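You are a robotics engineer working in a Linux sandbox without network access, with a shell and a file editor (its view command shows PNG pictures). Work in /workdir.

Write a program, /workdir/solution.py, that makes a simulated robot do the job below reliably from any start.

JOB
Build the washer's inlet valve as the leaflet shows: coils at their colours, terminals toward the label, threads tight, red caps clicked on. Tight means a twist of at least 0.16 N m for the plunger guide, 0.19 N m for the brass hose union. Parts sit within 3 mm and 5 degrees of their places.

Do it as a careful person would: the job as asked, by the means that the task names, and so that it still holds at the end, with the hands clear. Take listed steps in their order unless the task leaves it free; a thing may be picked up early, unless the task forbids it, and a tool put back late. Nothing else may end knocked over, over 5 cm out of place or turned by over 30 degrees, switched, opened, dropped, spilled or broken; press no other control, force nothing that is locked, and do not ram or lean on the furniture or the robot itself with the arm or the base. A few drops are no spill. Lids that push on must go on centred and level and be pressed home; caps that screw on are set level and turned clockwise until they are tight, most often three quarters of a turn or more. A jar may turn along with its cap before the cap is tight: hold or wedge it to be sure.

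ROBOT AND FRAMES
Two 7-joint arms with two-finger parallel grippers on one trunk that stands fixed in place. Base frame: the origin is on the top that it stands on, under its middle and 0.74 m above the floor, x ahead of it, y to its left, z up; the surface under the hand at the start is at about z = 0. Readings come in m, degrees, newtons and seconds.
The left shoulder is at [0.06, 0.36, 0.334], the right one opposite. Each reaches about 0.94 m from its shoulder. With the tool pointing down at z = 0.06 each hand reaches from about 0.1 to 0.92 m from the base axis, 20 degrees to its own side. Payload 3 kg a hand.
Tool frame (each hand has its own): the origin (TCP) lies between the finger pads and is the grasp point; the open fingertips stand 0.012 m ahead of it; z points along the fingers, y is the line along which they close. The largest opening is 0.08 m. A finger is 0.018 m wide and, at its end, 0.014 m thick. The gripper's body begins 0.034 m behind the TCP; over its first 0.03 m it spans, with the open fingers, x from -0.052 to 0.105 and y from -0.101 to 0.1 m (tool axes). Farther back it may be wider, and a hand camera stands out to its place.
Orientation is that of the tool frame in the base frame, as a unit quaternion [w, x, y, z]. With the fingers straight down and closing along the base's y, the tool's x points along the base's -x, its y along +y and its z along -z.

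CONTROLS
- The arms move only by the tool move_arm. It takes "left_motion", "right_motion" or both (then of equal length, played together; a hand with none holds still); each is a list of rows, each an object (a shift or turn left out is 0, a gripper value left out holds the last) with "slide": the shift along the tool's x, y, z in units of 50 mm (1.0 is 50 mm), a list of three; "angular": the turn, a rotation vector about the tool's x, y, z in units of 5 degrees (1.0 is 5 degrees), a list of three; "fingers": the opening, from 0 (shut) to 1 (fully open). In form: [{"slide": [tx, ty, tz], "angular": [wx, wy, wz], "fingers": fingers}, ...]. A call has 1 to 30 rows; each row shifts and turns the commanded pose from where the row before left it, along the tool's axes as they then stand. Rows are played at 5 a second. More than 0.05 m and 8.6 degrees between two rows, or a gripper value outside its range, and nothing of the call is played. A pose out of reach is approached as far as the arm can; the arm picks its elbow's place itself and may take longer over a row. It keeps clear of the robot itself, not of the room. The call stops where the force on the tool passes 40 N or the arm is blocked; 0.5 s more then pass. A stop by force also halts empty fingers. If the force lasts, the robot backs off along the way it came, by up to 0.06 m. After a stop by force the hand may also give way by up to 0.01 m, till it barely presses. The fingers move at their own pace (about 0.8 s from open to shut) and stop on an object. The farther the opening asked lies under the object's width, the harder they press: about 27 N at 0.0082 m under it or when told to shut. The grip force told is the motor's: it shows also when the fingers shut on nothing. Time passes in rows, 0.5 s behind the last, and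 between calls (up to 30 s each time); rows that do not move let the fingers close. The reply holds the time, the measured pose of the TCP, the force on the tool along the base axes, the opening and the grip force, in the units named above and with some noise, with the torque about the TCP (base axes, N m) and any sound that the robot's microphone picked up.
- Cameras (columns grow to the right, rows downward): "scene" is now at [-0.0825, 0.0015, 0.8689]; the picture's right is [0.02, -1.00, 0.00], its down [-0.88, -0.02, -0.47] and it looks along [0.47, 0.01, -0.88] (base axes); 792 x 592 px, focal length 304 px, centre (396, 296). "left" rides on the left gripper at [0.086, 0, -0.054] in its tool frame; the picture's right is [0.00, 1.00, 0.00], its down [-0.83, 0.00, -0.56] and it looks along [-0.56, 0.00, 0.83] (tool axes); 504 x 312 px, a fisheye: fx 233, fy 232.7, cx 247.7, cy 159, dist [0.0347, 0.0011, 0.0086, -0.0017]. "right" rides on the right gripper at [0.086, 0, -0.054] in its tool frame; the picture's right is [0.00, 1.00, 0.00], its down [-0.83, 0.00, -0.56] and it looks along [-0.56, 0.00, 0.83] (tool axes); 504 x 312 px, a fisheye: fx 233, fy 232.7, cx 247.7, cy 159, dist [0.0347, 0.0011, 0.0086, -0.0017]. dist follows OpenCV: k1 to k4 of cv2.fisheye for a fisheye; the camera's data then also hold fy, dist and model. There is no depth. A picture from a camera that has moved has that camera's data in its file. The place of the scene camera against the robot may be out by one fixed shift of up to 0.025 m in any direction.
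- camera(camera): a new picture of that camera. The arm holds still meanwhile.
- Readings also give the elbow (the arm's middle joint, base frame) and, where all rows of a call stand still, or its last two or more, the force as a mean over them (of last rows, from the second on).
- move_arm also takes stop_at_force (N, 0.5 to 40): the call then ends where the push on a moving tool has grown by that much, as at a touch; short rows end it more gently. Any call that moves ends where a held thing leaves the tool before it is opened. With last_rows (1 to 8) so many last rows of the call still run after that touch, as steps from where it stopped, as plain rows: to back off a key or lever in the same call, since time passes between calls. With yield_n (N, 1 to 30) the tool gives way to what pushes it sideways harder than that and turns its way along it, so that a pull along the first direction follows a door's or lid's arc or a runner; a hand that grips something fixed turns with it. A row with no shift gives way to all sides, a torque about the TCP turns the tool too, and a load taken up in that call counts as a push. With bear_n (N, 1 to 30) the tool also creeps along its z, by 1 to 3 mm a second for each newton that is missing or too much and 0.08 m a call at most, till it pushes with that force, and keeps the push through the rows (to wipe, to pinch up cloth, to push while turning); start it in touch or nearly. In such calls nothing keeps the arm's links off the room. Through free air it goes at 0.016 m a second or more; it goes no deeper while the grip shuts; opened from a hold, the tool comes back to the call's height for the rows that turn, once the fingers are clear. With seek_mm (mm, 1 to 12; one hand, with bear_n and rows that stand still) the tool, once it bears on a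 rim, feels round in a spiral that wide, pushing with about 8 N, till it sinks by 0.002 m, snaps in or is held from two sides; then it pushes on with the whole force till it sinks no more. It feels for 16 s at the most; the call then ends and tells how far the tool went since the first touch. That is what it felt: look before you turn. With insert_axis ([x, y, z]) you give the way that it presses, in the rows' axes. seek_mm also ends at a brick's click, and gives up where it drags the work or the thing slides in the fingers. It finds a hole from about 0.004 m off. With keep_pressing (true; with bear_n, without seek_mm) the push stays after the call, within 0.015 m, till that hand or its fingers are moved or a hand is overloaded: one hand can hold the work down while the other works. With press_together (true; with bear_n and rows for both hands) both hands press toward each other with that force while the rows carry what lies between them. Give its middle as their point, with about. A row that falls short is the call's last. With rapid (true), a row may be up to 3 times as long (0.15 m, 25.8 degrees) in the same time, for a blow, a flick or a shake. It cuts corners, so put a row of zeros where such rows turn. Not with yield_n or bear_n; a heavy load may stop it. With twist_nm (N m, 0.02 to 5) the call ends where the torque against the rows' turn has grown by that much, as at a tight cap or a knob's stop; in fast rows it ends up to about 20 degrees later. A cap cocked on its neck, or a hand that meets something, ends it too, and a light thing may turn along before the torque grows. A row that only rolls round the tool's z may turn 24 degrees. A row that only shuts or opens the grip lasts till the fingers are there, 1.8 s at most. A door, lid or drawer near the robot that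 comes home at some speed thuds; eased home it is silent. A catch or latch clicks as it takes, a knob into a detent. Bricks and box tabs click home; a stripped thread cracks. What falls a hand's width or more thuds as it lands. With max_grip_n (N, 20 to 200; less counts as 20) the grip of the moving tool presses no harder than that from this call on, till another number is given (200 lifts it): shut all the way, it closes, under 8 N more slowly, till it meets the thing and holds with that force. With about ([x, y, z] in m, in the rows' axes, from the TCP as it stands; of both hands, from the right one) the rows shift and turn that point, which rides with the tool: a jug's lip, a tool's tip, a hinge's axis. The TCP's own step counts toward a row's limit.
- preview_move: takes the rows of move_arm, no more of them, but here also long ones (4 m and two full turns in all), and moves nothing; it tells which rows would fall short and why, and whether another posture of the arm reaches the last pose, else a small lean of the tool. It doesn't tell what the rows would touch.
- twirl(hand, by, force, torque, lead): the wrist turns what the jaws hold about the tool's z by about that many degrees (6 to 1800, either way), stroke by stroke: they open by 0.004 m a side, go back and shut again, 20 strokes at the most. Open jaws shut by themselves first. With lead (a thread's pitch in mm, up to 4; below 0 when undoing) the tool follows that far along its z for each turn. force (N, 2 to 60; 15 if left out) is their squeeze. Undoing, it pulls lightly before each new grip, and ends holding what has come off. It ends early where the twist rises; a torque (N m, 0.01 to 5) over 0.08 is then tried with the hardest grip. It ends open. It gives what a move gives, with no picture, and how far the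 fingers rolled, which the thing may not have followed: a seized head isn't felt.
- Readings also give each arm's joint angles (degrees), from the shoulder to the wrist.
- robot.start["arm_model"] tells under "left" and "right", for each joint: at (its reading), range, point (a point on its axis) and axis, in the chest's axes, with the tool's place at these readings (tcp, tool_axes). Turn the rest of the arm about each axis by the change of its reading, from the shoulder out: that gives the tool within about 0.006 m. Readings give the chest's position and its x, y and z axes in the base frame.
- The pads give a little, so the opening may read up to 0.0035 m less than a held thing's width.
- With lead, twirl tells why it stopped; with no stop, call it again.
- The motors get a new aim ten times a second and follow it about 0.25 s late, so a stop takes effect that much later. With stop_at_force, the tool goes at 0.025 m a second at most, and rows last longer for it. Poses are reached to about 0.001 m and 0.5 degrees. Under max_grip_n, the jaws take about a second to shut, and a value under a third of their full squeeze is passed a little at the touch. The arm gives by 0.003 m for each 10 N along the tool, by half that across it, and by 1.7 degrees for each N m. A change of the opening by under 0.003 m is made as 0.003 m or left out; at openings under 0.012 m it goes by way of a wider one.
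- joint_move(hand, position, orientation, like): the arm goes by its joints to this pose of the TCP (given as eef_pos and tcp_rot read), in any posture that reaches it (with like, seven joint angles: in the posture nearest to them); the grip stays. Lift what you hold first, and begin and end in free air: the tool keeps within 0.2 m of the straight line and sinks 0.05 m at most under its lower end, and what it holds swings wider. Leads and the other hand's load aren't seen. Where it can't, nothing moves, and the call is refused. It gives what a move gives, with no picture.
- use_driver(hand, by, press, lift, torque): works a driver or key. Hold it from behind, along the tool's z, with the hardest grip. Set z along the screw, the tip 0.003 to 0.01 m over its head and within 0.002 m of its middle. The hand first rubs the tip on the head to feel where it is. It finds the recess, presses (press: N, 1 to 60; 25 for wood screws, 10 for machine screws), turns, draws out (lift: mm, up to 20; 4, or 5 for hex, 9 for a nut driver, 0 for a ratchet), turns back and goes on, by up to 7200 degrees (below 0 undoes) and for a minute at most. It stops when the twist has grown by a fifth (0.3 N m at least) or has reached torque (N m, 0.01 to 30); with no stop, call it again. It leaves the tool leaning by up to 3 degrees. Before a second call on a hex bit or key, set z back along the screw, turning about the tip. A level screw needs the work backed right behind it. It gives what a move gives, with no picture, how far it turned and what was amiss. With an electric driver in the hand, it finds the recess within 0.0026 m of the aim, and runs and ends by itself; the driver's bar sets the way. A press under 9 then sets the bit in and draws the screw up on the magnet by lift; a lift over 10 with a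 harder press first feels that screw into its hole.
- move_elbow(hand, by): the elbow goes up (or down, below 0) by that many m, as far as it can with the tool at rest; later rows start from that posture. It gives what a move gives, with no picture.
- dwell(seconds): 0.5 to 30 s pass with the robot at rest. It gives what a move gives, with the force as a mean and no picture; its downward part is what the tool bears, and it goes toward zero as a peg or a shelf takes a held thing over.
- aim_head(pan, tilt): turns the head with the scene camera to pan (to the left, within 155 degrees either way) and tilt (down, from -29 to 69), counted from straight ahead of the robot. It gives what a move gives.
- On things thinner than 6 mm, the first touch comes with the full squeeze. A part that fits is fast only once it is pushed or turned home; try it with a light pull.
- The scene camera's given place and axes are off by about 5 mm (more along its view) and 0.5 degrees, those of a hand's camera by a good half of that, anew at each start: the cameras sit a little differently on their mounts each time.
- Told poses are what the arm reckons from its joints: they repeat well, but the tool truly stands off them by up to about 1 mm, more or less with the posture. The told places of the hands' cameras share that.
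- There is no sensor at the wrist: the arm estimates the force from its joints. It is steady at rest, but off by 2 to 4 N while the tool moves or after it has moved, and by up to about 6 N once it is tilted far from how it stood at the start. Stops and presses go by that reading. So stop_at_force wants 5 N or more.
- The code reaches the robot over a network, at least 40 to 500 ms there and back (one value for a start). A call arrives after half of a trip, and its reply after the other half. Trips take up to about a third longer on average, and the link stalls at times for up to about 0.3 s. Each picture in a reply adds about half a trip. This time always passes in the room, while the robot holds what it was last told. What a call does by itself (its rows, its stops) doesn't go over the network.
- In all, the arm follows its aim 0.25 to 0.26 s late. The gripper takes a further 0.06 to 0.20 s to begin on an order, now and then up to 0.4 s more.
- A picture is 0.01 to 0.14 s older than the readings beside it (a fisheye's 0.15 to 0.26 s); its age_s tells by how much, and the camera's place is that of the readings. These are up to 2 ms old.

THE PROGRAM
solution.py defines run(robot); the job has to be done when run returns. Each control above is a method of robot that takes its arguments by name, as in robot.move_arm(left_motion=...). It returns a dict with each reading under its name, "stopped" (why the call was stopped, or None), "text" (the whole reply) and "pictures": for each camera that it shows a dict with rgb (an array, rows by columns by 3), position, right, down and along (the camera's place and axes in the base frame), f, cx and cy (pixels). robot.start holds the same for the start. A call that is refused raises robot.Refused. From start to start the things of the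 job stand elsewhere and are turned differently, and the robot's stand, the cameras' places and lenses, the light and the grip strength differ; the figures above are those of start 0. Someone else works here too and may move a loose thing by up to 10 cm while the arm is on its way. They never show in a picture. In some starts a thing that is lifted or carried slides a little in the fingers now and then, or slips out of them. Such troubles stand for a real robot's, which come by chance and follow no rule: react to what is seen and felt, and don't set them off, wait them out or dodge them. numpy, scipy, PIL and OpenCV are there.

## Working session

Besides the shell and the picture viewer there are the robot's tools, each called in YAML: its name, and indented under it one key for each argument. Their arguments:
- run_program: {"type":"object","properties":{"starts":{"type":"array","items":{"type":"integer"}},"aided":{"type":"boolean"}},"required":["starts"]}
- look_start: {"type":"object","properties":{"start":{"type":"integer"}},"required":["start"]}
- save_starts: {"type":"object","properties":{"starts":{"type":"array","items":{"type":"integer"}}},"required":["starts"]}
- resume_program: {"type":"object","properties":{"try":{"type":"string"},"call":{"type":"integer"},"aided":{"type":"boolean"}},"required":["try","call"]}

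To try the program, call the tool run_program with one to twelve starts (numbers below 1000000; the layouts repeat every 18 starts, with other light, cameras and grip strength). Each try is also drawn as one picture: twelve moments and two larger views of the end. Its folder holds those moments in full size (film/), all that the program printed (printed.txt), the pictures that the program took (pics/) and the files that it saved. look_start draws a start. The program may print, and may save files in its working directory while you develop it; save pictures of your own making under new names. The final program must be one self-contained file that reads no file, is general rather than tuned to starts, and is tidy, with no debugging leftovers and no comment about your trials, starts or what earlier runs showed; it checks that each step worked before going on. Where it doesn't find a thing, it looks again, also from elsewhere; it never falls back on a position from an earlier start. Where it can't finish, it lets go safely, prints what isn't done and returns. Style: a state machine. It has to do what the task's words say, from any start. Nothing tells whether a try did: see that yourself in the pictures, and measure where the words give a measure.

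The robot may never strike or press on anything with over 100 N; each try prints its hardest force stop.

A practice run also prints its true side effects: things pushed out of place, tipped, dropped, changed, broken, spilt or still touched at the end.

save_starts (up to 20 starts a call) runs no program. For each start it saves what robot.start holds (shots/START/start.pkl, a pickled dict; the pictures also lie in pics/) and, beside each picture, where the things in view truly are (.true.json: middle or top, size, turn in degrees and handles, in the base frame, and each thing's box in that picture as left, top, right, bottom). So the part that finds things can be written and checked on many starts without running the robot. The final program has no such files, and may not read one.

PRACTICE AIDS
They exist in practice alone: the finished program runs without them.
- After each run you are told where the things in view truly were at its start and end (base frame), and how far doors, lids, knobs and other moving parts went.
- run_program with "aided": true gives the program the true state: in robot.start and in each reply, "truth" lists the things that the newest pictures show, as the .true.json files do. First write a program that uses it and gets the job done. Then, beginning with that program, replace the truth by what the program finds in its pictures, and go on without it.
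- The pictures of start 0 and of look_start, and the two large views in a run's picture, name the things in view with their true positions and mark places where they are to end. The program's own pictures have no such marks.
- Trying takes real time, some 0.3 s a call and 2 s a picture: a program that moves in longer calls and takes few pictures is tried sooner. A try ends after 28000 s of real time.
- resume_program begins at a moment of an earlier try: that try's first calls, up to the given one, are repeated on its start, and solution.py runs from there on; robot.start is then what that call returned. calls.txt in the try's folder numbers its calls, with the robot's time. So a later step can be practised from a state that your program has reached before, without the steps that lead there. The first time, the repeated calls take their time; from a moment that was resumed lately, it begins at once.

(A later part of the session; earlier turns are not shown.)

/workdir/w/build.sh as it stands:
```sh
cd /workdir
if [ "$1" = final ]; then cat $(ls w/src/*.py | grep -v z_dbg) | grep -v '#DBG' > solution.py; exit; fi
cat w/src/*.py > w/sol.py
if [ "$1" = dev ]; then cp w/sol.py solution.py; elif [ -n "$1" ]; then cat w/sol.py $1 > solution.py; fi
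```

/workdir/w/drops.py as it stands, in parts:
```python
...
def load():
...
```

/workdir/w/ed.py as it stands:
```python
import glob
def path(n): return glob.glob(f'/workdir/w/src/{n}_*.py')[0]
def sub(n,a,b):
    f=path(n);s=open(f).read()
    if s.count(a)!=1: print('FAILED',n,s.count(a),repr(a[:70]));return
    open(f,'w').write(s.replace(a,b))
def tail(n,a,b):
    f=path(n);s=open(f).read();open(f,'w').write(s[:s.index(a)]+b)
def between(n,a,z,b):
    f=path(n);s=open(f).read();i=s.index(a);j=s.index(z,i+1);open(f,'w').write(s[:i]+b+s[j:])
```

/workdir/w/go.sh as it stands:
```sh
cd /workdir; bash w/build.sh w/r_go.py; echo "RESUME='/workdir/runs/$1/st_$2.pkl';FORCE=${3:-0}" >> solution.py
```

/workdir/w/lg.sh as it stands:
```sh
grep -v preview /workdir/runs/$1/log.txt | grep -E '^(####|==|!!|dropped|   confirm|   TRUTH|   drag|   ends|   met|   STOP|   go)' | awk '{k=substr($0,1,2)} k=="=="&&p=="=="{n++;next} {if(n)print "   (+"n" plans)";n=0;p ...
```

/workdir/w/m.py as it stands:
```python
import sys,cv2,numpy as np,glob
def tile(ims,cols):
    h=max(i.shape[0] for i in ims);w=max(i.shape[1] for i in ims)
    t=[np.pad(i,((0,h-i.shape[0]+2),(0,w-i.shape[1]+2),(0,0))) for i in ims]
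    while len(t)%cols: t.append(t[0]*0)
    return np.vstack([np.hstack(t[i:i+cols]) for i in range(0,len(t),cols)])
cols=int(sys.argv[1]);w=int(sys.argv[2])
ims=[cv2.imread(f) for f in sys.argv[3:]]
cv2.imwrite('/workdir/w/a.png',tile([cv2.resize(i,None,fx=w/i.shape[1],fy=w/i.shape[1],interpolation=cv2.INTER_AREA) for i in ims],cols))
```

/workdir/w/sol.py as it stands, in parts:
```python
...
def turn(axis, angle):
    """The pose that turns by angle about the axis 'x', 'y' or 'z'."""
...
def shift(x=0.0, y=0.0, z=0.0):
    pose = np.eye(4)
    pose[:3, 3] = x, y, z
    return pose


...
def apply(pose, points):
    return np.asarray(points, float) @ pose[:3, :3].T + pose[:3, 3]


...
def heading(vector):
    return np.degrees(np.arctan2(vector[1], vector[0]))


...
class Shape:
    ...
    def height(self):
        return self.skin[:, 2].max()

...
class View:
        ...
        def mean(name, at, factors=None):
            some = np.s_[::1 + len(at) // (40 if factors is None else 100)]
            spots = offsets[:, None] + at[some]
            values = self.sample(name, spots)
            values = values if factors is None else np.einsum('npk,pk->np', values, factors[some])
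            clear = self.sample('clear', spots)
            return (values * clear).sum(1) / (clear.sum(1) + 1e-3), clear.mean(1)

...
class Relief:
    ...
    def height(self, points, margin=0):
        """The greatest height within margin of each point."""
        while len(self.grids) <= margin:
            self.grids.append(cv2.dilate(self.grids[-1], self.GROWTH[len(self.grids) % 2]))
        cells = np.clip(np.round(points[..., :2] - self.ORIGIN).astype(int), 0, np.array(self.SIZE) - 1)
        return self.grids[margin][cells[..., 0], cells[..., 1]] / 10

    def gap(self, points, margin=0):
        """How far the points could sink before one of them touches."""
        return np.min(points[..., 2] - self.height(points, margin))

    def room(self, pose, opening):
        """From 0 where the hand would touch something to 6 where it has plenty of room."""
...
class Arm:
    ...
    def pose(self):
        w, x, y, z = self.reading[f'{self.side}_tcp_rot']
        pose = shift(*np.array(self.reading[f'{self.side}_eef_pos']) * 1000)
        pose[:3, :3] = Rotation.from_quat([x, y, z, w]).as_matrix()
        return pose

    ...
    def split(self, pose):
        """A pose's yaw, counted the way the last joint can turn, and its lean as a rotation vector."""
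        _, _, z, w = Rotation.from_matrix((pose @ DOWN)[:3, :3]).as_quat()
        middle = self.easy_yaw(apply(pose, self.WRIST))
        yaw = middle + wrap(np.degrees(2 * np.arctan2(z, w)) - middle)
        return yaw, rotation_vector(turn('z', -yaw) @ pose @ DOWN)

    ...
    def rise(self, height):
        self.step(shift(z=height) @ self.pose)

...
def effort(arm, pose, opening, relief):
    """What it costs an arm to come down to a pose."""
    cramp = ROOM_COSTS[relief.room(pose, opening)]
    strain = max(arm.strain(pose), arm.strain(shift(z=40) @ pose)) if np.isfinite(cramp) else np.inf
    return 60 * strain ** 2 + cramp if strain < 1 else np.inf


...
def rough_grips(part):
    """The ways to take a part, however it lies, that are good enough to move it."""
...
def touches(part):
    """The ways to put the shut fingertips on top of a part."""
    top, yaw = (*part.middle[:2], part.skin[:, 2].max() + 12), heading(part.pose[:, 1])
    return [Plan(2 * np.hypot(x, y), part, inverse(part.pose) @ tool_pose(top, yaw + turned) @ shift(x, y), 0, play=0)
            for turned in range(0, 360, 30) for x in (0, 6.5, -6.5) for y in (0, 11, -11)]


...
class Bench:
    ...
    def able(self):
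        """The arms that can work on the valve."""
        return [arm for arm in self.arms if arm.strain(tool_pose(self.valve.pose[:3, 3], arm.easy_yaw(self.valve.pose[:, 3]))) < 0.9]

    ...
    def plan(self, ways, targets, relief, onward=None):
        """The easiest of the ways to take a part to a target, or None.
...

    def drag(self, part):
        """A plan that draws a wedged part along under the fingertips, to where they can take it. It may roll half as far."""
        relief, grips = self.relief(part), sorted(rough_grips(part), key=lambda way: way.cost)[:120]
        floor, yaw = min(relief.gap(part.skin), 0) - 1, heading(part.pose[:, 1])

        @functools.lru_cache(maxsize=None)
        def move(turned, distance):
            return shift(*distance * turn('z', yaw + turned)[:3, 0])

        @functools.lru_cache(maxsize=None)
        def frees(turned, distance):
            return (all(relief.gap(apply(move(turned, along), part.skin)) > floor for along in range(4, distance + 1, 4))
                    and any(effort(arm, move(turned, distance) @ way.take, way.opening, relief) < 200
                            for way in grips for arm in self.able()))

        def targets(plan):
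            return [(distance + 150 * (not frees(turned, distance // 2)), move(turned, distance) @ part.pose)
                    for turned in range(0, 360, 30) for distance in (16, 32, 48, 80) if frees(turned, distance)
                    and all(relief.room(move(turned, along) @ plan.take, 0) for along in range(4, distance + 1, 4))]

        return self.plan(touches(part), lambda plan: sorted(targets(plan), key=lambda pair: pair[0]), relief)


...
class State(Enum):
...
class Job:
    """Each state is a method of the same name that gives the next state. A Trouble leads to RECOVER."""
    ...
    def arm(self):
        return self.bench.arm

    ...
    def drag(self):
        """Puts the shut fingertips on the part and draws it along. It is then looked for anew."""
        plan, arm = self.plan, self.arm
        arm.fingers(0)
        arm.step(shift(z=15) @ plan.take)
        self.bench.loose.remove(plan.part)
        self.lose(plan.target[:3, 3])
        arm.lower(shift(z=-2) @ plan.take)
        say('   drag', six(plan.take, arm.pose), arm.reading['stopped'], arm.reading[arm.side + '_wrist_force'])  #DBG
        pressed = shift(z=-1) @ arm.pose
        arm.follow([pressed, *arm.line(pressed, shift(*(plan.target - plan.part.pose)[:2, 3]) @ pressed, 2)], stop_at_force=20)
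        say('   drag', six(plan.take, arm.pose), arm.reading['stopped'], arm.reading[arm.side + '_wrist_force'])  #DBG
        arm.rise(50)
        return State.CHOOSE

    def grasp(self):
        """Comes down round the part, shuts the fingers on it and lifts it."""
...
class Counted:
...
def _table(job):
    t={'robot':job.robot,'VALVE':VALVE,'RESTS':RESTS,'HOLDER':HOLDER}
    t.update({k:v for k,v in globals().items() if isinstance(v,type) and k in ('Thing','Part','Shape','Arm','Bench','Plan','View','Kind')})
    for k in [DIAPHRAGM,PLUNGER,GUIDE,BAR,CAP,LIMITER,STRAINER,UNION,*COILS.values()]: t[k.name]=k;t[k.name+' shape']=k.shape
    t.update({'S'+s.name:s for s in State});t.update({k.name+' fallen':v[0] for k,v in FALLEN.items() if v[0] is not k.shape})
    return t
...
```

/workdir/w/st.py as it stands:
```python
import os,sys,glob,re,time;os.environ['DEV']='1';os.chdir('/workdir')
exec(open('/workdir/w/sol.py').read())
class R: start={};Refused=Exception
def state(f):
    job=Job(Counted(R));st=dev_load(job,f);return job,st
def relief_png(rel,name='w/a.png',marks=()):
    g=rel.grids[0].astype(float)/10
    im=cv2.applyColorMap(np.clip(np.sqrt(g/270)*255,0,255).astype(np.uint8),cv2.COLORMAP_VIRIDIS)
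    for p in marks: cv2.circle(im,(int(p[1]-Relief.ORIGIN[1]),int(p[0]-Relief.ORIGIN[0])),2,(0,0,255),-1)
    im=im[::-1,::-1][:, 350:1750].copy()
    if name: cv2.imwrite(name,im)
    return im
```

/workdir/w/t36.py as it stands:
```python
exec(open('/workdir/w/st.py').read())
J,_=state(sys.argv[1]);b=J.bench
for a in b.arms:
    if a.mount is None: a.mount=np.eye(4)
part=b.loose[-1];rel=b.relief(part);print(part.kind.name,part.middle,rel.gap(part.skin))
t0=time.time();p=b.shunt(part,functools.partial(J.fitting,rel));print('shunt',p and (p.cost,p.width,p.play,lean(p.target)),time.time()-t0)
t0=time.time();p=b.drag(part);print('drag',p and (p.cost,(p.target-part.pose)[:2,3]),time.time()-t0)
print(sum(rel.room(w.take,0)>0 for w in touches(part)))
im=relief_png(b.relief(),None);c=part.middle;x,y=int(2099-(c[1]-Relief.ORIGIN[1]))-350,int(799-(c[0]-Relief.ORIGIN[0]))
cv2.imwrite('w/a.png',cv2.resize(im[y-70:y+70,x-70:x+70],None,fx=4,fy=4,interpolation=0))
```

View /workdir/w/a.png

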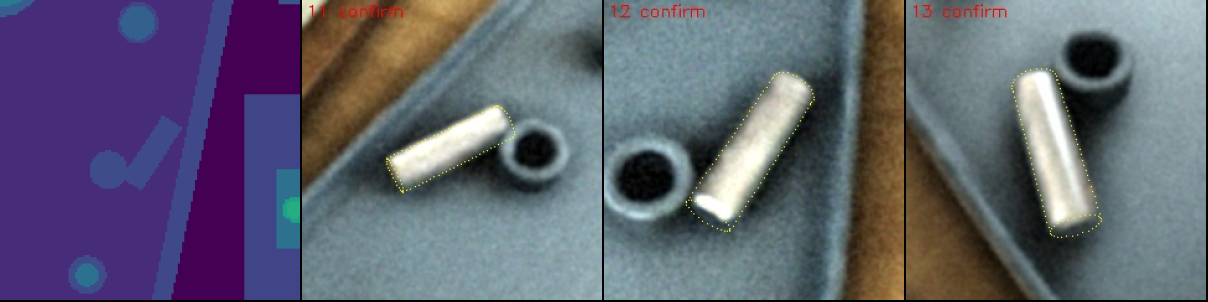

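```bash
cd /workdir; cat >> w/t36.py <<'E'
grips=sorted(rough_grips(part),key=lambda w:w.cost)[:120];yaw=heading(part.pose[:,1]);print(yaw,[round(g.cost) for g in grips[::20]])
for turned in range(0,360,30):
    mv=lambda d:shift(*d*turn('z',yaw+turned)[:3,0])
    print(turned,[round(rel.gap(apply(mv(d),part.skin))) for d in range(4,50,4)],[int(min(999,min(effort(a,mv(d)@w.take,w.opening,rel) for w in grips for a in b.able()))) for d in (16,32,48)],sum(all(rel.room(mv(d)@t.take,0) for d in range(0,33,4)) for t in touches(part)))
print([int(min(999,min(effort(a,t.take,0,rel) for a in b.able()))) for t in touches(part) if rel.room(t.take,0)])
E
python3 w/t36.py runs/046_start0/st_144.pkl
```

```text
plunger [391.1 169.4   8.9] -6.596093914050589
shunt None 2.741262197494507
drag None 1.0561046600341797
30
56.79594109761749 [31, 51, 60, 65, 70, 75]
0 [-10, -10, -10, -10, -10, -9, 0, 0, 0, 0, 0, 0] [999, 999, 999] 11
30 [-10, -10, -10, -10, -10, -10, -9, 0, 0, 0, 0, 0] [999, 999, 999] 0
60 [-9, -10, -10, -10, -10, -10, -10, -10, -10, -10, -10, 0] [999, 999, 999] 0
90 [-7, -7, -7, -6, -6, -6, -6, -6, -6, -10, -34, -34] [999, 999, 999] 2
120 [0, 0, 0, 0, -5, -8, -5, -8, -8, -8, -9, -9] [999, 999, 999] 14
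150 [0, -8, -9, -9, -9, -9, -9, -9, -9, -9, -9, -9] [999, 999, 999] 3
180 [-5, -9, -9, -9, -9, -9, -9, -9, -6, -7, -7, -7] [999, 999, 999] 1
210 [-8, -9, -9, -9, -9, -9, -9, -8, -7, -7, -7, -8] [999, 999, 999] 0
240 [-5, -9, -9, -9, -9, -9, -9, -9, -9, -8, -7, -7] [999, 999, 999] 5
270 [-7, 0, -8, -8, -9, -9, -9, -9, -9, -9, -9, -9] [999, 999, 999] 16
300 [-9, -7, 0, 0, 0, 0, 0, 0, 0, 0, 0, 0] [999, 999, 999] 13
330 [-10, -10, -10, -10, 0, 0, 0, 0, 0, 0, -7, -21] [999, 999, 999] 13
[80, 200, 40, 40, 0, 40, 80, 80, 80, 8, 0, 8, 8, 8, 80, 80, 80, 80, 40, 80, 80, 8, 200, 40, 80, 80, 80, 0, 8, 0]
```

```bash
cd /workdir/w; python3 - <<'E'
from ed import *
tail('h','    def drag(self, part):','''    def drag(self, part):
        """A plan that draws a wedged part along under the fingertips, the least blocked way, at best to where they can take it."""
        relief, grips, moves = self.relief(part), sorted(rough_grips(part), key=lambda way: way.cost)[::7], []
        for yaw, distance in itertools.product(range(0, 360, 15), (20, 32, 48)):
            way = [shift(*along * turn('z', yaw)[:3, 0]) for along in range(4, distance + 1, 4)]
            skins = np.array([apply(move, part.skin) for move in way])
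            freed = any(effort(arm, way[-1] @ grip.take, grip.opening, relief) < 200 for grip in grips for arm in self.able())
            moves.append((2000 * np.mean(relief.height(skins) > skins[..., 2] + 1.5) + 200 * (not freed) + 100 - 2 * distance, way))
        moves.sort(key=lambda move: move[0])
        return self.plan(touches(part), lambda plan: ((cost, way[-1] @ part.pose) for cost, way in moves
                                                      if all(relief.room(move @ plan.take, 0) for move in way)), relief)
''')
sub('i','''        arm.rise(50)
        return State.CHOOSE
''','''        arm.rise(50)
        arm.barred.append(plan.take)
        return State.CHOOSE
''')
E
cd ..; bash w/build.sh; sed -i '/^grips=/,$d' w/t36.py; python3 w/t36.py runs/046_start0/st_144.pkl;  bash w/go.sh 046_start0 144 0
```

```text
plunger [391.1 169.4   8.9] -6.596093914050589
shunt None 2.6042683124542236
drag (np.float64(84.62235440059993), array([48.,  0.])) 12.13370418548584
30
```

resume_program:
  try: "046_start0"
  call: 144
  aided: true

```text
start 0: the program ran to its end; ended at 788 s after 219 calls; force stops 0; side effects: none; picture: runs/048_start0/film.png
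truly, at the start (base frame, m): rubber diaphragm middle [0.28, 0.278, 0.011], turned 78.0 degrees; steel plunger middle [0.286, 0.209, 0.021], turned 78.0 degrees; blue coil middle [0.334, -0.267, 0.017], turned -90.0 degrees; rubber diaphragm middle [0.325, 0.269, 0.011], turned 78.0 degrees; steel plunger middle [0.335, 0.199, 0.021], turned 78.0 degrees; yellow coil middle [0.41, -0.275, 0.017], turned -104.0 degrees; rubber diaphragm middle [0.37, 0.26, 0.011], turned 78.0 degrees; steel plunger middle [0.384, 0.189, 0.021], turned 78.0 degrees; green coil middle [0.259, -0.256, 0.017], turned -94.0 degrees; clamp bar middle [0.482, -0.001, 0.017], turned -87.0 degrees; flow limiter middle [0.422, 0.249, 0.017], turned 78.0 degrees; mesh strainer middle [0.453, 0.175, 0.015], turned 78.0 degrees; plunger guide middle [0.264, -0.191, 0.033], turned 82.0 degrees; plunger guide middle [0.329, -0.199, 0.033], turned 82.0 degrees; plunger guide middle [0.395, -0.208, 0.033], turned 82.0 degrees; push cap middle [0.462, -0.217, 0.012], turned 82.0 degrees
truly, at the end (base frame, m): rubber diaphragm middle [0.282, 0.278, 0.011], turned 79.0 degrees; blue coil middle [0.334, -0.267, 0.017], turned -90.0 degrees; rubber diaphragm middle [0.327, 0.269, 0.011], turned 79.0 degrees; yellow coil middle [0.41, -0.275, 0.017], turned -104.0 degrees; rubber diaphragm middle [0.226, 0.001, 0.007], turned 82.0 degrees; steel plunger middle [0.164, -0.019, 0.005], turned 0.0 degrees; green coil middle [0.259, -0.256, 0.017], turned -94.0 degrees; clamp bar middle [0.482, -0.001, 0.017], turned -87.0 degrees; flow limiter middle [0.424, 0.249, 0.017], turned 79.0 degrees; plunger guide middle [0.264, -0.191, 0.033], turned 82.0 degrees; plunger guide middle [0.329, -0.199,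 0.033], turned 82.0 degrees; plunger guide middle [0.384, -0.233, 0.033], turned 82.0 degrees; push cap middle [0.462, -0.217, 0.012], turned 82.0 degrees; push cap middle [0.462, -0.277, 0.012], turned 82.0 degrees; brass hose union middle [0.475, 0.239, 0.032], turned 79.0 degrees; grey coil tray middle [0.354, -0.238, 0.006], turned -98.0 degrees
```

```bash
cd /workdir; bash w/lg.sh 048_start0
```

```text
== [146] plunger t328 right cost 85 at [376.8 178.7   8.7] lean 89>89 yaw 207>207 tilt -0>-0 aside 0 to [424.8 178.7   8.7] q3 30.90
   drag [ 0.3  0.  -0.2 -0.1 -0.1 -0.1] stopped in row 18 (right hand): the force on the tool changed by as much as was asked; the commanded pose now lies on the row's line, as far along as the tool got [1.2, 0.4, 2.1]
   drag [42.4 22.2 -0.3 -0.2 -0.1  0. ] None [-1.1, 0.6, 2.7]
   confirm 0.56@[416.8 164.4   8.8]/91 0.58@[416.8 164.4   8.8]/89 0.08@[420.3 161.5  20.8]/2 0.56@[416.7 164.4   8.8]/91 0.39@[419.7 163.9  10.6]/88 0.40@[419.7 163.9  10.6]/91
   TRUTH [(array([417., 164.,   9.]), -121.0, 90), (array([338., 199.,  21.]), 79.0, 0), (array([289., 208.,  21.]), 79.0, 0)]
== [175] plunger t329 left cost 1564 at [402.2 173.1   8.4] lean 89>89 yaw -121>-90 tilt -0>-0 aside 0 to [187.7  41.    4.8] q3 -1.50
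   met [ 0.3  0.3 -8.3  0.1 -0.2 -0.1] [-0.1, 0.5, 2.4] stopped in row 6 (left hand): the force on the tool changed by as much as was asked; the commanded pose now lies on the row's line, as far along as the tool got
!! GRASP: the fingers met something on their way down
== [205] plunger t485 left cost 1571 at [402.3 172.    8.4] lean 89>89 yaw -119>-90 tilt 12>12 aside 0 to [187.7  61.    4.8] q3 64.40
   met [ 0.9  0.6 -6.2  0.2 -0.2  0.2] [1.2, -0.3, 1.6] stopped in row 7 (left hand): the force on the tool changed by as much as was asked; the commanded pose now lies on the row's line, as far along as the tool got
!! GRASP: the fingers met something on their way down
== [214] plunger t445 right cost 1609 at [402.9 172.5   8.4] lean 89>89 yaw 239>180 tilt -0>-0 aside 0 to [244.5 -22.1   4.8] q3 -43.90
   met [ 0.6  0.1 -7.8  0.1  0.1 -0.3] [-0.2, -0.7, 0.0] stopped in row 8 (right hand): the force on the tool changed by as much as was asked; the commanded pose now lies on the row's line, as far along as the tool got
!! GRASP: the fingers met something on their way down
== [228] plunger t535 right cost 7 at [401.9 172.    8.4] lean 89>89 yaw 181>181 tilt -0>-0 aside 0 to [414.3 218.4   8.4] q3 -16.60
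   drag [ 0.7 -0.4  0.1  0.1 -0.2 -0. ] stopped in row 19 (right hand): the force on the tool changed by as much as was asked; the commanded pose now lies on the row's line, as far along as the tool got [1.2, -0.8, 2.2]
   drag [ 12.5 -45.3   1.8   0.   -0.3  -0.2] None [-0.7, -2.7, -1.0]
   confirm 0.50@[416.7 185.8   9. ]/91 0.51@[416.7 185.8   8.9]/89 0.08@[420.4 184.4  20.9]/2 0.50@[416.5 185.7   8.9]/91 0.37@[419.4 185.5  10.7]/89 0.39@[419.6 185.1  11.2]/90
   TRUTH [(array([417., 186.,   9.]), 59.0, 90), (array([337., 200.,  21.]), 79.0, 0), (array([288., 209.,  21.]), 79.0, 0)]
== [257] plunger t516 left cost 1407 at [402.  194.4   8.7] lean 89>89 yaw -30>-90 tilt -28>-28 aside 0 to [164.6  -1.9   5.1] q3 2.10
   ends 0.23 0.23
   confirm 0.28@[278.1 -40.1  14.7]/86 0.30@[278.1 -40.1  14.8]/94 0.13@[279.3 -33.1  29.3]/1 0.28@[278.1 -40.   14.4]/87 0.27@[278.3 -38.4  16.9]/93 0.23@[278.3 -40.6  18. ]/73
   confirm 0.21@[279.6   6.   17.5]/92 0.23@[279.6   6.   17.5]/88 0.00@[284.8  -2.   28.2]/1 0.16@[278.   -1.8  16.2]/89 0.18@[280.7   9.1  21.1]/87 0.20@[280.7   7.6  20.9]/94
   confirm 0.33@[278.8 -54.9  14.5]/80 0.31@[278.8 -54.9  14.5]/100 0.16@[279.1 -51.5  24.6]/3 0.41@[278.1 -55.1  12.3]/88 0.26@[277.9 -55.   15.5]/102 0.22@[278.4 -55.9  18.7]/73
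   TRUTH [(array([164., -19.,   5.]), 0.0, 90), (array([337., 200.,  21.]), 79.0, 0), (array([288., 209.,  21.]), 79.0, 0)]
== [352] plunger t762 left cost 1085 at [279.  -72.1  11.7] lean 88>88 yaw -87>-90 tilt -0>-0 aside 0 to [204.6  24.    4.8] q3 4.80
   (+1 plans)
!! CHOOSE: the left hand does not reach there
== [357] plunger t650 right cost 1116 at [279.  -72.1  11.7] lean 88>88 yaw 93>60 tilt -0>-0 aside 0 to [196.  -53.7   4.8] q3 -42.90
!! CHOOSE: the left hand does not reach there
== [360] plunger t650 right cost 1116 at [279.  -72.1  11.7] lean 88>88 yaw 93>60 tilt -0>-0 aside 0 to [196.  -53.7   4.8] q3 -42.90
!! CHOOSE: the left hand does not reach there
#### result DONE 367s
```

```bash
cd /workdir; sed -n '/== \[257\]/,$p' runs/048_start0/log.txt | cut -c1-260 | grep -v TRUTH | head -60; ls runs/048_start0/pics | tail -30 | tr '\n' ' '
```

```text
== [257] plunger t516 left cost 1407 at [402.  194.4   8.7] lean 89>89 yaw -30>-90 tilt -28>-28 aside 0 to [164.6  -1.9   5.1] q3 2.10
   straightened [4.2, -42.0, -42.9, 147.4, -29.3, 69.1, 20.7]
   locate [(0.62, array([ 0. , -0.2,  0.8, -0.9,  0. ,  0. ]))] []
   ends 0.23 0.23
   grasp 0.23 refit [-0.2 -0.1 -0.3  0.   0.   0. ] off [-0.1 -0.5 -1.2 -0.1  0.3  0.1]
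   width 8.80 9.66 26.80
   in hand 0.29 0.19 [ 0.   0.1  0.3  0.  -0.6  0. ] 8.80 27.00
   in hand 0.49 0.40 [ 0.   0.3 -0.   0.   0.7  0. ] 8.80 26.80
   touch 0.16 [-0.2  0.3] [0.2, -0.2, 0.4] True 
[281]
   preview 21 left hand would fall short: row 11, 12, 13, 14, 15, 16 (row 11: joint 5, 6 at its end (1 is at the shoulder); short by 0.005 m and 3.0 degrees; another posture of the arm reaches the last pose)
   preview 21 left hand would fall short: row 11, 12, 13, 14, 15, 16 (row 11: joint 5, 6 at its end (1 is at the shoulder); short by 0.005 m and 3.0 degrees; another posture of the arm reaches the last pose)
search plunger [164.4 -18.6   5.3] 0.38@[280. -39.  15.]/89 0.34@[280.  -0.  16.]/92 0.32@[279. -55.  14.]/82 0.31@[279. -17.  16.]/89 0.16@[168. -18.   5.]/89
   confirm 0.28@[278.1 -40.1  14.7]/86 0.30@[278.1 -40.1  14.8]/94 0.13@[279.3 -33.1  29.3]/1 0.28@[278.1 -40.   14.4]/87 0.27@[278.3 -38.4  16.9]/93 0.23@[278.3 -40.6  18. ]/73
   confirm 0.21@[279.6   6.   17.5]/92 0.23@[279.6   6.   17.5]/88 0.00@[284.8  -2.   28.2]/1 0.16@[278.   -1.8  16.2]/89 0.18@[280.7   9.1  21.1]/87 0.20@[280.7   7.6  20.9]/94
   preview 18 left hand would fall short: row 6, 7, 8, 9, 10, 11, 12, 13, 14 (row 6: joint 6, 7 at its end (1 is at the shoulder); short by 0.001 m and 3.0 degrees; another posture of the arm reaches the last pose)
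   preview 18 left hand would fall short: row 3, 4, 5, 6, 7, 8, 9, 10, 11, 12, 13 (row 3: joint 5, 6 at its end (1 is at the shoulder); short by 0.001 m and 4.0 degrees; another posture of the arm reaches the last pose)
   preview 16 left hand would fall short: row 3, 4, 5, 6, 7, 8, 9, 10, 11, 12 (row 3: joint 5, 6 at its end (1 is at the shoulder); short by 0.001 m and 4.0 degrees; another posture of the arm reaches the last pose)
   preview 16 left hand would fall short: row 3, 4, 5, 6, 7, 8, 9, 10, 11, 12 (row 3: joint 5, 6 at its end (1 is at the shoulder); short by 0.001 m and 4.0 degrees; another posture of the arm reaches the last pose)
   preview 22 left hand would fall short: row 3, 4, 5, 6, 7, 8, 9, 10, 11, 12, 13, 14, 15, 17 (row 3: joint 5, 6 at its end (1 is at the shoulder); short by 0.001 m and 5.0 degrees; another posture of the arm reaches the last pose)
   preview 22 left hand would fall short: row 3, 4, 5, 6, 7, 8, 9, 10, 11, 12, 13, 14, 15, 17 (row 3: joint 5, 6 at its end (1 is at the shoulder); short by 0.001 m and 5.0 degrees; another posture of the arm reaches the last pose)
   preview 14 left hand would fall short: row 3, 4, 6, 7, 8, 9, 10 (row 3: joint 5, 6 at its end (1 is at the shoulder); short by 0.001 m and 4.0 degrees; another posture of the arm reaches the last pose)
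   preview 14 left hand would fall short: row 3, 5, 6, 7, 8, 9, 10 (row 3: joint 5, 6 at its end (1 is at the shoulder); short by 0.001 m and 4.0 degrees; another posture of the arm reaches the last pose)
   preview 18 left hand would fall short: row 3, 4, 5, 6, 7, 8, 9, 10, 11, 12, 13 (row 3: joint 5, 6 at its end (1 is at the shoulder); short by 0.002 m and 6.0 degrees; another posture of the arm reaches the last pose)
   preview 18 left hand would fall short: row 3, 4, 5, 6, 7, 8, 9, 10, 11, 12, 13 (row 3: joint 5, 6 at its end (1 is at the shoulder); short by 0.002 m and 6.0 degrees; another posture of the arm reaches the last pose)
   preview 20 left hand would fall short: row 3, 4, 5, 6, 7, 8, 9, 10, 11, 12, 13, 15 (row 3: joint 5, 6 at its end (1 is at the shoulder); short by 0.002 m and 5.0 degrees; another posture of the arm reaches the last pose)
   preview 20 left hand would fall short: row 3, 4, 5, 6, 7, 8, 9, 10, 11, 12, 13, 15 (row 3: joint 5, 6 at its end (1 is at the shoulder); short by 0.002 m and 5.0 degrees; another posture of the arm reaches the last pose)
   preview 24 left hand would fall short: row 13, 14, 15, 17, 18, 19, 20 (row 13: joint 6, 7 at its end (1 is at the shoulder); short by 0.002 m and 7.0 degrees; another posture of the arm reaches the last pose)
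   preview 24 left hand would fall short: row 13, 14, 15, 17, 18, 19, 20 (row 13: joint 6, 7 at its end (1 is at the shoulder); short by 0.002 m and 7.0 degrees; another posture of the arm reaches the last pose)
   preview 22 left hand would fall short: row 12, 13, 14, 15, 17, 18 (row 12: joint 6, 7 at its end (1 is at the shoulder); short by 0.001 m and 4.0 degrees; another posture of the arm reaches the last pose)
   preview 22 left hand would fall short: row 12, 13, 14, 15, 17, 18 (row 12: joint 6, 7 at its end (1 is at the shoulder); short by 0.001 m and 4.0 degrees; another posture of the arm reaches the last pose)
   preview 14 left hand would fall short: row 7, 8, 9, 10, 11, 12, 13, 14 (row 7: joint 6, 7 at its end (1 is at the shoulder); short by 0.003 m and 11.0 degrees; another posture of the arm reaches the last pose)
   preview 14 left hand would fall short: row 7, 8, 9, 10, 11, 12, 13, 14 (row 7: joint 6, 7 at its end (1 is at the shoulder); short by 0.003 m and 11.0 degrees; another posture of the arm reaches the last pose)
   preview 18 left hand would fall short: row 12, 13, 14 (row 12: joint 6, 7 at its end (1 is at the shoulder); short by 0.004 m and 8.0 degrees; another posture of the arm reaches the last pose)
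   preview 18 left hand would fall short: row 12, 13, 14 (row 12: joint 6, 7 at its end (1 is at the shoulder); short by 0.004 m and 8.0 degrees; another posture of the arm reaches the last pose)
   preview 13 left hand would fall short: row 6, 7, 8, 9, 10, 11, 12, 13 (row 6: joint 6, 7 at its end (1 is at the shoulder); short by 0.007 m and 8.0 degrees; another posture of the arm reaches the last pose)
   preview 13 left hand would fall short: row 6, 7, 8, 9, 10, 11, 12, 13 (row 6: joint 6, 7 at its end (1 is at the shoulder); short by 0.007 m and 8.0 degrees; another posture of the arm reaches the last pose)
   preview 15 left hand would fall short: row 7, 8, 9, 10, 11, 12, 13, 14, 15 (row 7: joint 6, 7 at its end (1 is at the shoulder); short by 0.003 m and 11.0 degrees; another posture of the arm reaches the last pose)
   preview 15 left hand would fall short: row 7, 8, 9, 10, 11, 12, 13, 14, 15 (row 7: joint 6, 7 at its end (1 is at the shoulder); short by 0.003 m and 11.0 degrees; another posture of the arm reaches the last pose)
   preview 22 left hand would fall short: row 11, 12, 13, 14, 15, 16, 17, 18 (row 11: joint 6, 7 at its end (1 is at the shoulder); short by 0.003 m and 4.0 degrees; another posture of the arm reaches the last pose)
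   preview 22 left hand would fall short: row 11, 12, 13, 14, 15, 16, 17, 18 (row 11: joint 6, 7 at its end (1 is at the shoulder); short by 0.003 m and 4.0 degrees; another posture of the arm reaches the last pose)
   preview 24 left hand would fall short: row 12, 13, 14, 15, 16, 17, 18, 19, 20 (row 12: joint 6, 7 at its end (1 is at the shoulder); short by 0.002 m and 4.0 degrees; another posture of the arm reaches the last pose)
   preview 24 left hand would fall short: row 12, 13, 14, 15, 16, 17, 18, 19, 20 (row 12: joint 6, 7 at its end (1 is at the shoulder); short by 0.002 m and 4.0 degrees; another posture of the arm reaches the last pose)
   confirm 0.33@[278.8 -54.9  14.5]/80 0.31@[278.8 -54.9  14.5]/100 0.16@[279.1 -51.5  24.6]/3 0.41@[278.1 -55.1  12.3]/88 0.26@[277.9 -55.   15.5]/102 0.22@[278.4 -55.9  18.7]/73
== [352] plunger t762 left cost 1085 at [279.  -72.1  11.7] lean 88>88 yaw -87>-90 tilt -0>-0 aside 0 to [204.6  24.    4.8] q3 4.80
   preview 16 left hand would fall short: row 6, 9, 10 (row 6: joint 5, 6 at its end (1 is at the shoulder); short by 0.001 m and 3.0 degrees; another posture of the arm reaches the last pose)
   preview 14 left hand would fall short: row 10 (row 10: joint 5, 6 at its end (1 is at the shoulder); short by 0.001 m and 3.0 degrees; another posture of the arm reaches the last pose)
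== [354] plunger t650 right cost 1116 at [279.  -72.1  11.7] lean 88>88 yaw 93>60 tilt -0>-0 aside 0 to [196.  -53.7   4.8] q3 -42.90
   preview 19 left hand would fall short: row 9, 10, 11, 12, 13, 14, 15, 16, 17, 18, 19 (row 9: joint 5, 6 at its end (1 is at the shoulder); short by 0.042 m and 4.0 degrees; another posture of the arm reaches the last pose)
   preview 19 left hand would fall short: row 9, 10, 11, 12, 13, 14, 15, 16, 17, 18, 19 (row 9: joint 5, 6 at its end (1 is at the shoulder); short by 0.042 m and 4.0 degrees; another posture of the arm reaches the last pose)
!! CHOOSE: the left hand does not reach there
[356]
== [357] plunger t650 right cost 1116 at [279.  -72.1  11.7] lean 88>88 yaw 93>60 tilt -0>-0 aside 0 to [196.  -53.7   4.8] q3 -42.90
   preview 19 left hand would fall short: row 8, 9, 10, 11, 12, 13, 14, 15, 16, 17, 18, 19 (row 8: joint 5, 6 at its end (1 is at the shoulder); short by 0.053 m and 6.0 degrees; another posture of the arm reaches the last pose)
   preview 19 left hand would fall short: row 8, 9, 10, 11, 12, 13, 14, 15, 16, 17, 18, 19 (row 8: joint 5, 6 at its end (1 is at the shoulder); short by 0.053 m and 6.0 degrees; another posture of the arm reaches the last pose)
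!! CHOOSE: the left hand does not reach there
[359]
== [360] plunger t650 right cost 1116 at [279.  -72.1  11.7] lean 88>88 yaw 93>60 tilt -0>-0 aside 0 to [196.  -53.7   4.8] q3 -42.90
   preview 19 left hand would fall short: row 7, 8, 9, 10, 11, 12, 13, 14, 15, 16, 17, 18, 19 (row 7: joint 5, 6 at its end (1 is at the shoulder); short by 0.044 m and 6.0 degrees; another posture of the arm reaches the last pose)
   preview 18 left hand would fall short: row 3, 4, 5, 6, 7, 8, 9, 10, 11, 12, 13, 14, 15, 16, 17, 18 (row 3: joint 5, 6 at its end (1 is at the shoulder); short by 0.035 m and 5.0 degrees; another posture of the arm reaches the last pose)
309_left.json 309_left.png 313_left.json 313_left.png 316_left.json 316_left.png 319_left.json 319_left.png 330_left.json 330_left.png 333_left.json 333_left.png 337_left.json 337_left.png 340_left.json 340_left.png 344_left.json 344_left.png 347_left.json 347_left.png 350_left.json 350_left.png 353_left.json 353_left.png 356_left.json 356_left.png 359_left.json 359_left.png 381_left.json 381_left.png 
```

```bash
cd /workdir; sed -n '/== \[360\]/,$p' runs/048_start0/log.txt | cut -c1-200 | tail -4; grep -n joint_move runs/048_start0/calls.txt | cut -c1-300 | tail -5; grep straightened runs/048_start0/log.txt; tail -5 runs/048_start0/calls.txt | cut -c1-400; python3 w/m.py 3 504 runs/048_start0/pics/{309,313,316}_left.png runs/048_start0/film/*11* $(ls runs/048_start0/dbg_*confirm* | tail -2)
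```

```text
   preview 19 left hand would fall short: row 7, 8, 9, 10, 11, 12, 13, 14, 15, 16, 17, 18, 19 (row 7: joint 5, 6 at its end (1 is at the shoulder); short by 0.044 m and 6.0 degrees; another posture of
   preview 18 left hand would fall short: row 3, 4, 5, 6, 7, 8, 9, 10, 11, 12, 13, 14, 15, 16, 17, 18 (row 3: joint 5, 6 at its end (1 is at the shoulder); short by 0.035 m and 5.0 degrees; another po
!! CHOOSE: the left hand does not reach there
#### result DONE 367s
5:5 14.5 s joint_move
179:179 444.6 s joint_move
218:218 516.5 s joint_move
262:262 650.1 s joint_move
   straightened [5.0, -42.9, -43.9, 147.5, -30.1, 69.2, 21.3]
   straightened [-46.1, -30.6, 2.1, 149.1, 1.4, 61.7, -5.1]
   straightened [4.2, -42.0, -42.9, 147.4, -29.3, 69.1, 20.7]
359 780.5 s preview_move
360 782.7 s move_arm
361 786.5 s preview_move
362 787.9 s move_arm
363 788.0 s preview_move
```

View /workdir/w/a.png

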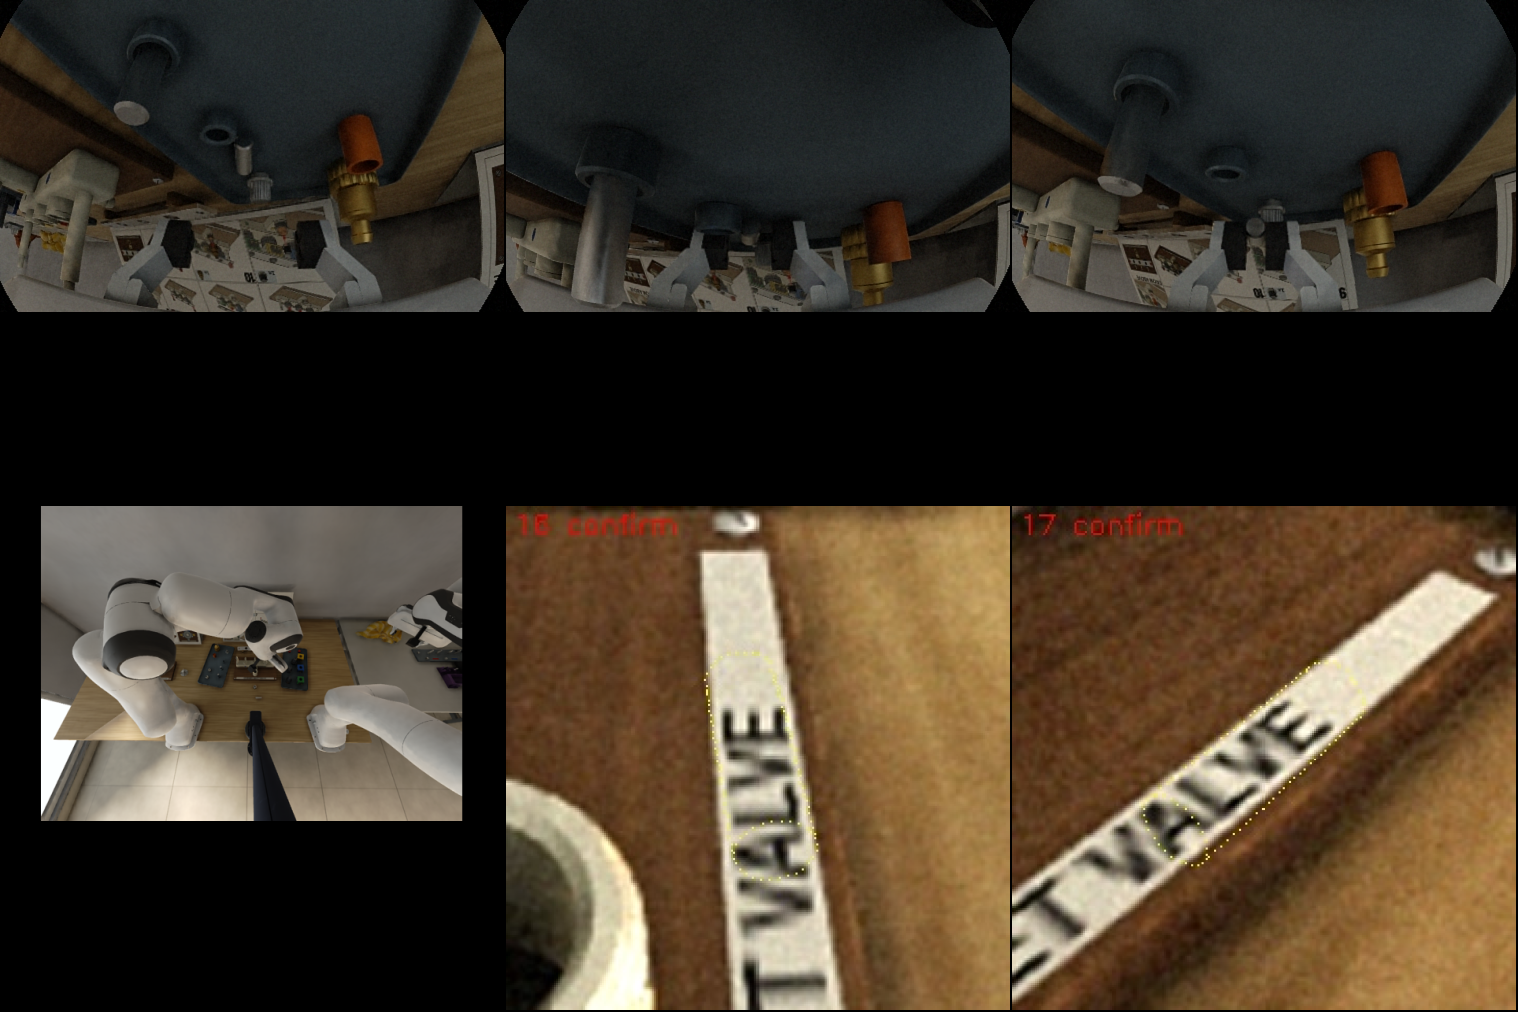

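```bash
cd /workdir; cat > w/t37.py <<'E'
exec(open('/workdir/w/st.py').read())
import pickle
S=pickle.load(open('shots/4/start.pkl','rb'))
for h in('left','right'):
    m=S['arm_model'][h];print(h,m.keys() if isinstance(m,dict) else type(m))
    for j in (m['joints'] if 'joints' in m else m): print('  ',j)
for f in sorted(glob.glob('runs/048_start0/st_*'),key=lambda f:int(f.split('_')[-1][:-4])):
    t=_table(Job(Counted(R)))
    class U(pickle.Unpickler):
        def persistent_load(self,k): return t[k]
    n,c,d=U(open(f,'rb')).load();a=d['bench'].arm
    print(c,a.side,a.reading[a.side+'_joint angles'],a.pose[:3,3],a.split(a.pose))
E
python3 w/t37.py
```

```text
left dict_keys(['at', 'range', 'point', 'axis', 'slides', 'tcp', 'tool_axes'])
   at
   range
   point
   axis
   slides
   tcp
   tool_axes
right dict_keys(['at', 'range', 'point', 'axis', 'slides', 'tcp', 'tool_axes'])
   at
   range
   point
   axis
   slides
   tcp
   tool_axes
146 right [31.3, 43.1, 30.9, 106.1, -33.2, 40.0, -51.3] [370.2 191.7  59.9] (np.float64(132.71499668733847), array([-0. ,  0.1,  0. ]))
156 right [14.3, 47.9, 43.5, 103.7, -44.6, 47.1, -127.4] [438.4 155.5  75.8] (np.float64(207.90564663778636), array([ 0.3,  0.1, -0. ]))
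175 right [8.1, 48.3, 46.5, 104.5, -19.3, 45.1, -90.0] [432.7 154.4  94.2] (np.float64(149.38772205182028), array([  0.1, -20. ,  -0. ]))
204 left [-37.0, 37.1, 51.4, 145.2, -72.4, 29.5, -40.7] [421.2 170.5  26.6] (np.float64(-118.66214670057015), array([-0.1, -0.2,  0. ]))
205 left [-47.2, 29.6, 64.4, 149.2, -59.7, 31.4, -49.1] [420.3 170.4  76.4] (np.float64(-118.81912918910307), array([-0.1,  0.2,  0. ]))
213 left [-28.7, 33.7, 50.3, 144.3, -77.8, 37.8, -31.4] [420.4 167.5  26.8] (np.float64(-120.73876320865831), array([-0.3, 11.8, -0. ]))
214 left [-36.8, 24.1, 60.4, 148.3, -65.1, 36.3, -40.2] [419.4 167.8  76. ] (np.float64(-120.6817815280098), array([-0.2, 11.9, -0. ]))
227 right [70.9, 44.3, -15.5, 103.6, 19.4, 34.8, -197.4] [420.7 170.7  26.1] (np.float64(240.9252800863884), array([-0.1,  0.1,  0. ]))
228 right [71.6, 38.1, -16.6, 105.6, 16.3, 38.6, -195.4] [420.3 170.5  76.2] (np.float64(240.92528008638843), array([ 0., -0.,  0.]))
238 right [80.1, 46.2, -26.6, 94.9, 27.2, 45.6, -139.0] [428.9 210.1  75.5] (np.float64(180.114591520829), array([-0.1, -0.3, -0. ]))
257 right [64.1, 39.3, -14.7, 99.2, 38.7, 51.8, -122.3] [432.2 176.   93. ] (np.float64(147.8054645426873), array([  0.2, -20.3,  -0. ]))
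281 left [84.0, 14.8, -5.9, 148.8, 148.8, 13.1, -159.4] [164.3  -6.3  53.1] (np.float64(-90.25074699372627), array([  0.1, -28.2,   0. ]))
352 left [68.9, 26.3, 4.8, 126.7, 127.8, -13.3, -105.9] [287.6 -63.6  73.8] (np.float64(-48.492668096282785), array([  0.1, -20.4,  -0. ]))
356 left [68.9, 26.3, 4.8, 126.7, 127.8, -13.3, -105.9] [287.6 -63.6  73.8] (np.float64(-48.492668096282785), array([  0.1, -20.4,  -0. ]))
357 left [52.4, 21.6, 21.2, 125.5, 133.0, -21.3, -115.2] [287.7 -63.5 123.6] (np.float64(-48.492668096282785), array([  0.1, -20.4,  -0. ]))
359 left [52.4, 21.6, 21.2, 125.5, 133.0, -21.3, -115.2] [287.7 -63.5 123.6] (np.float64(-48.492668096282785), array([  0.1, -20.4,  -0. ]))
360 left [47.5, 18.9, 25.3, 123.5, 140.9, -25.0, -124.5] [286.8 -63.9 154.9] (np.float64(-48.4926680962828), array([  0.1, -20.4,   0. ]))
```

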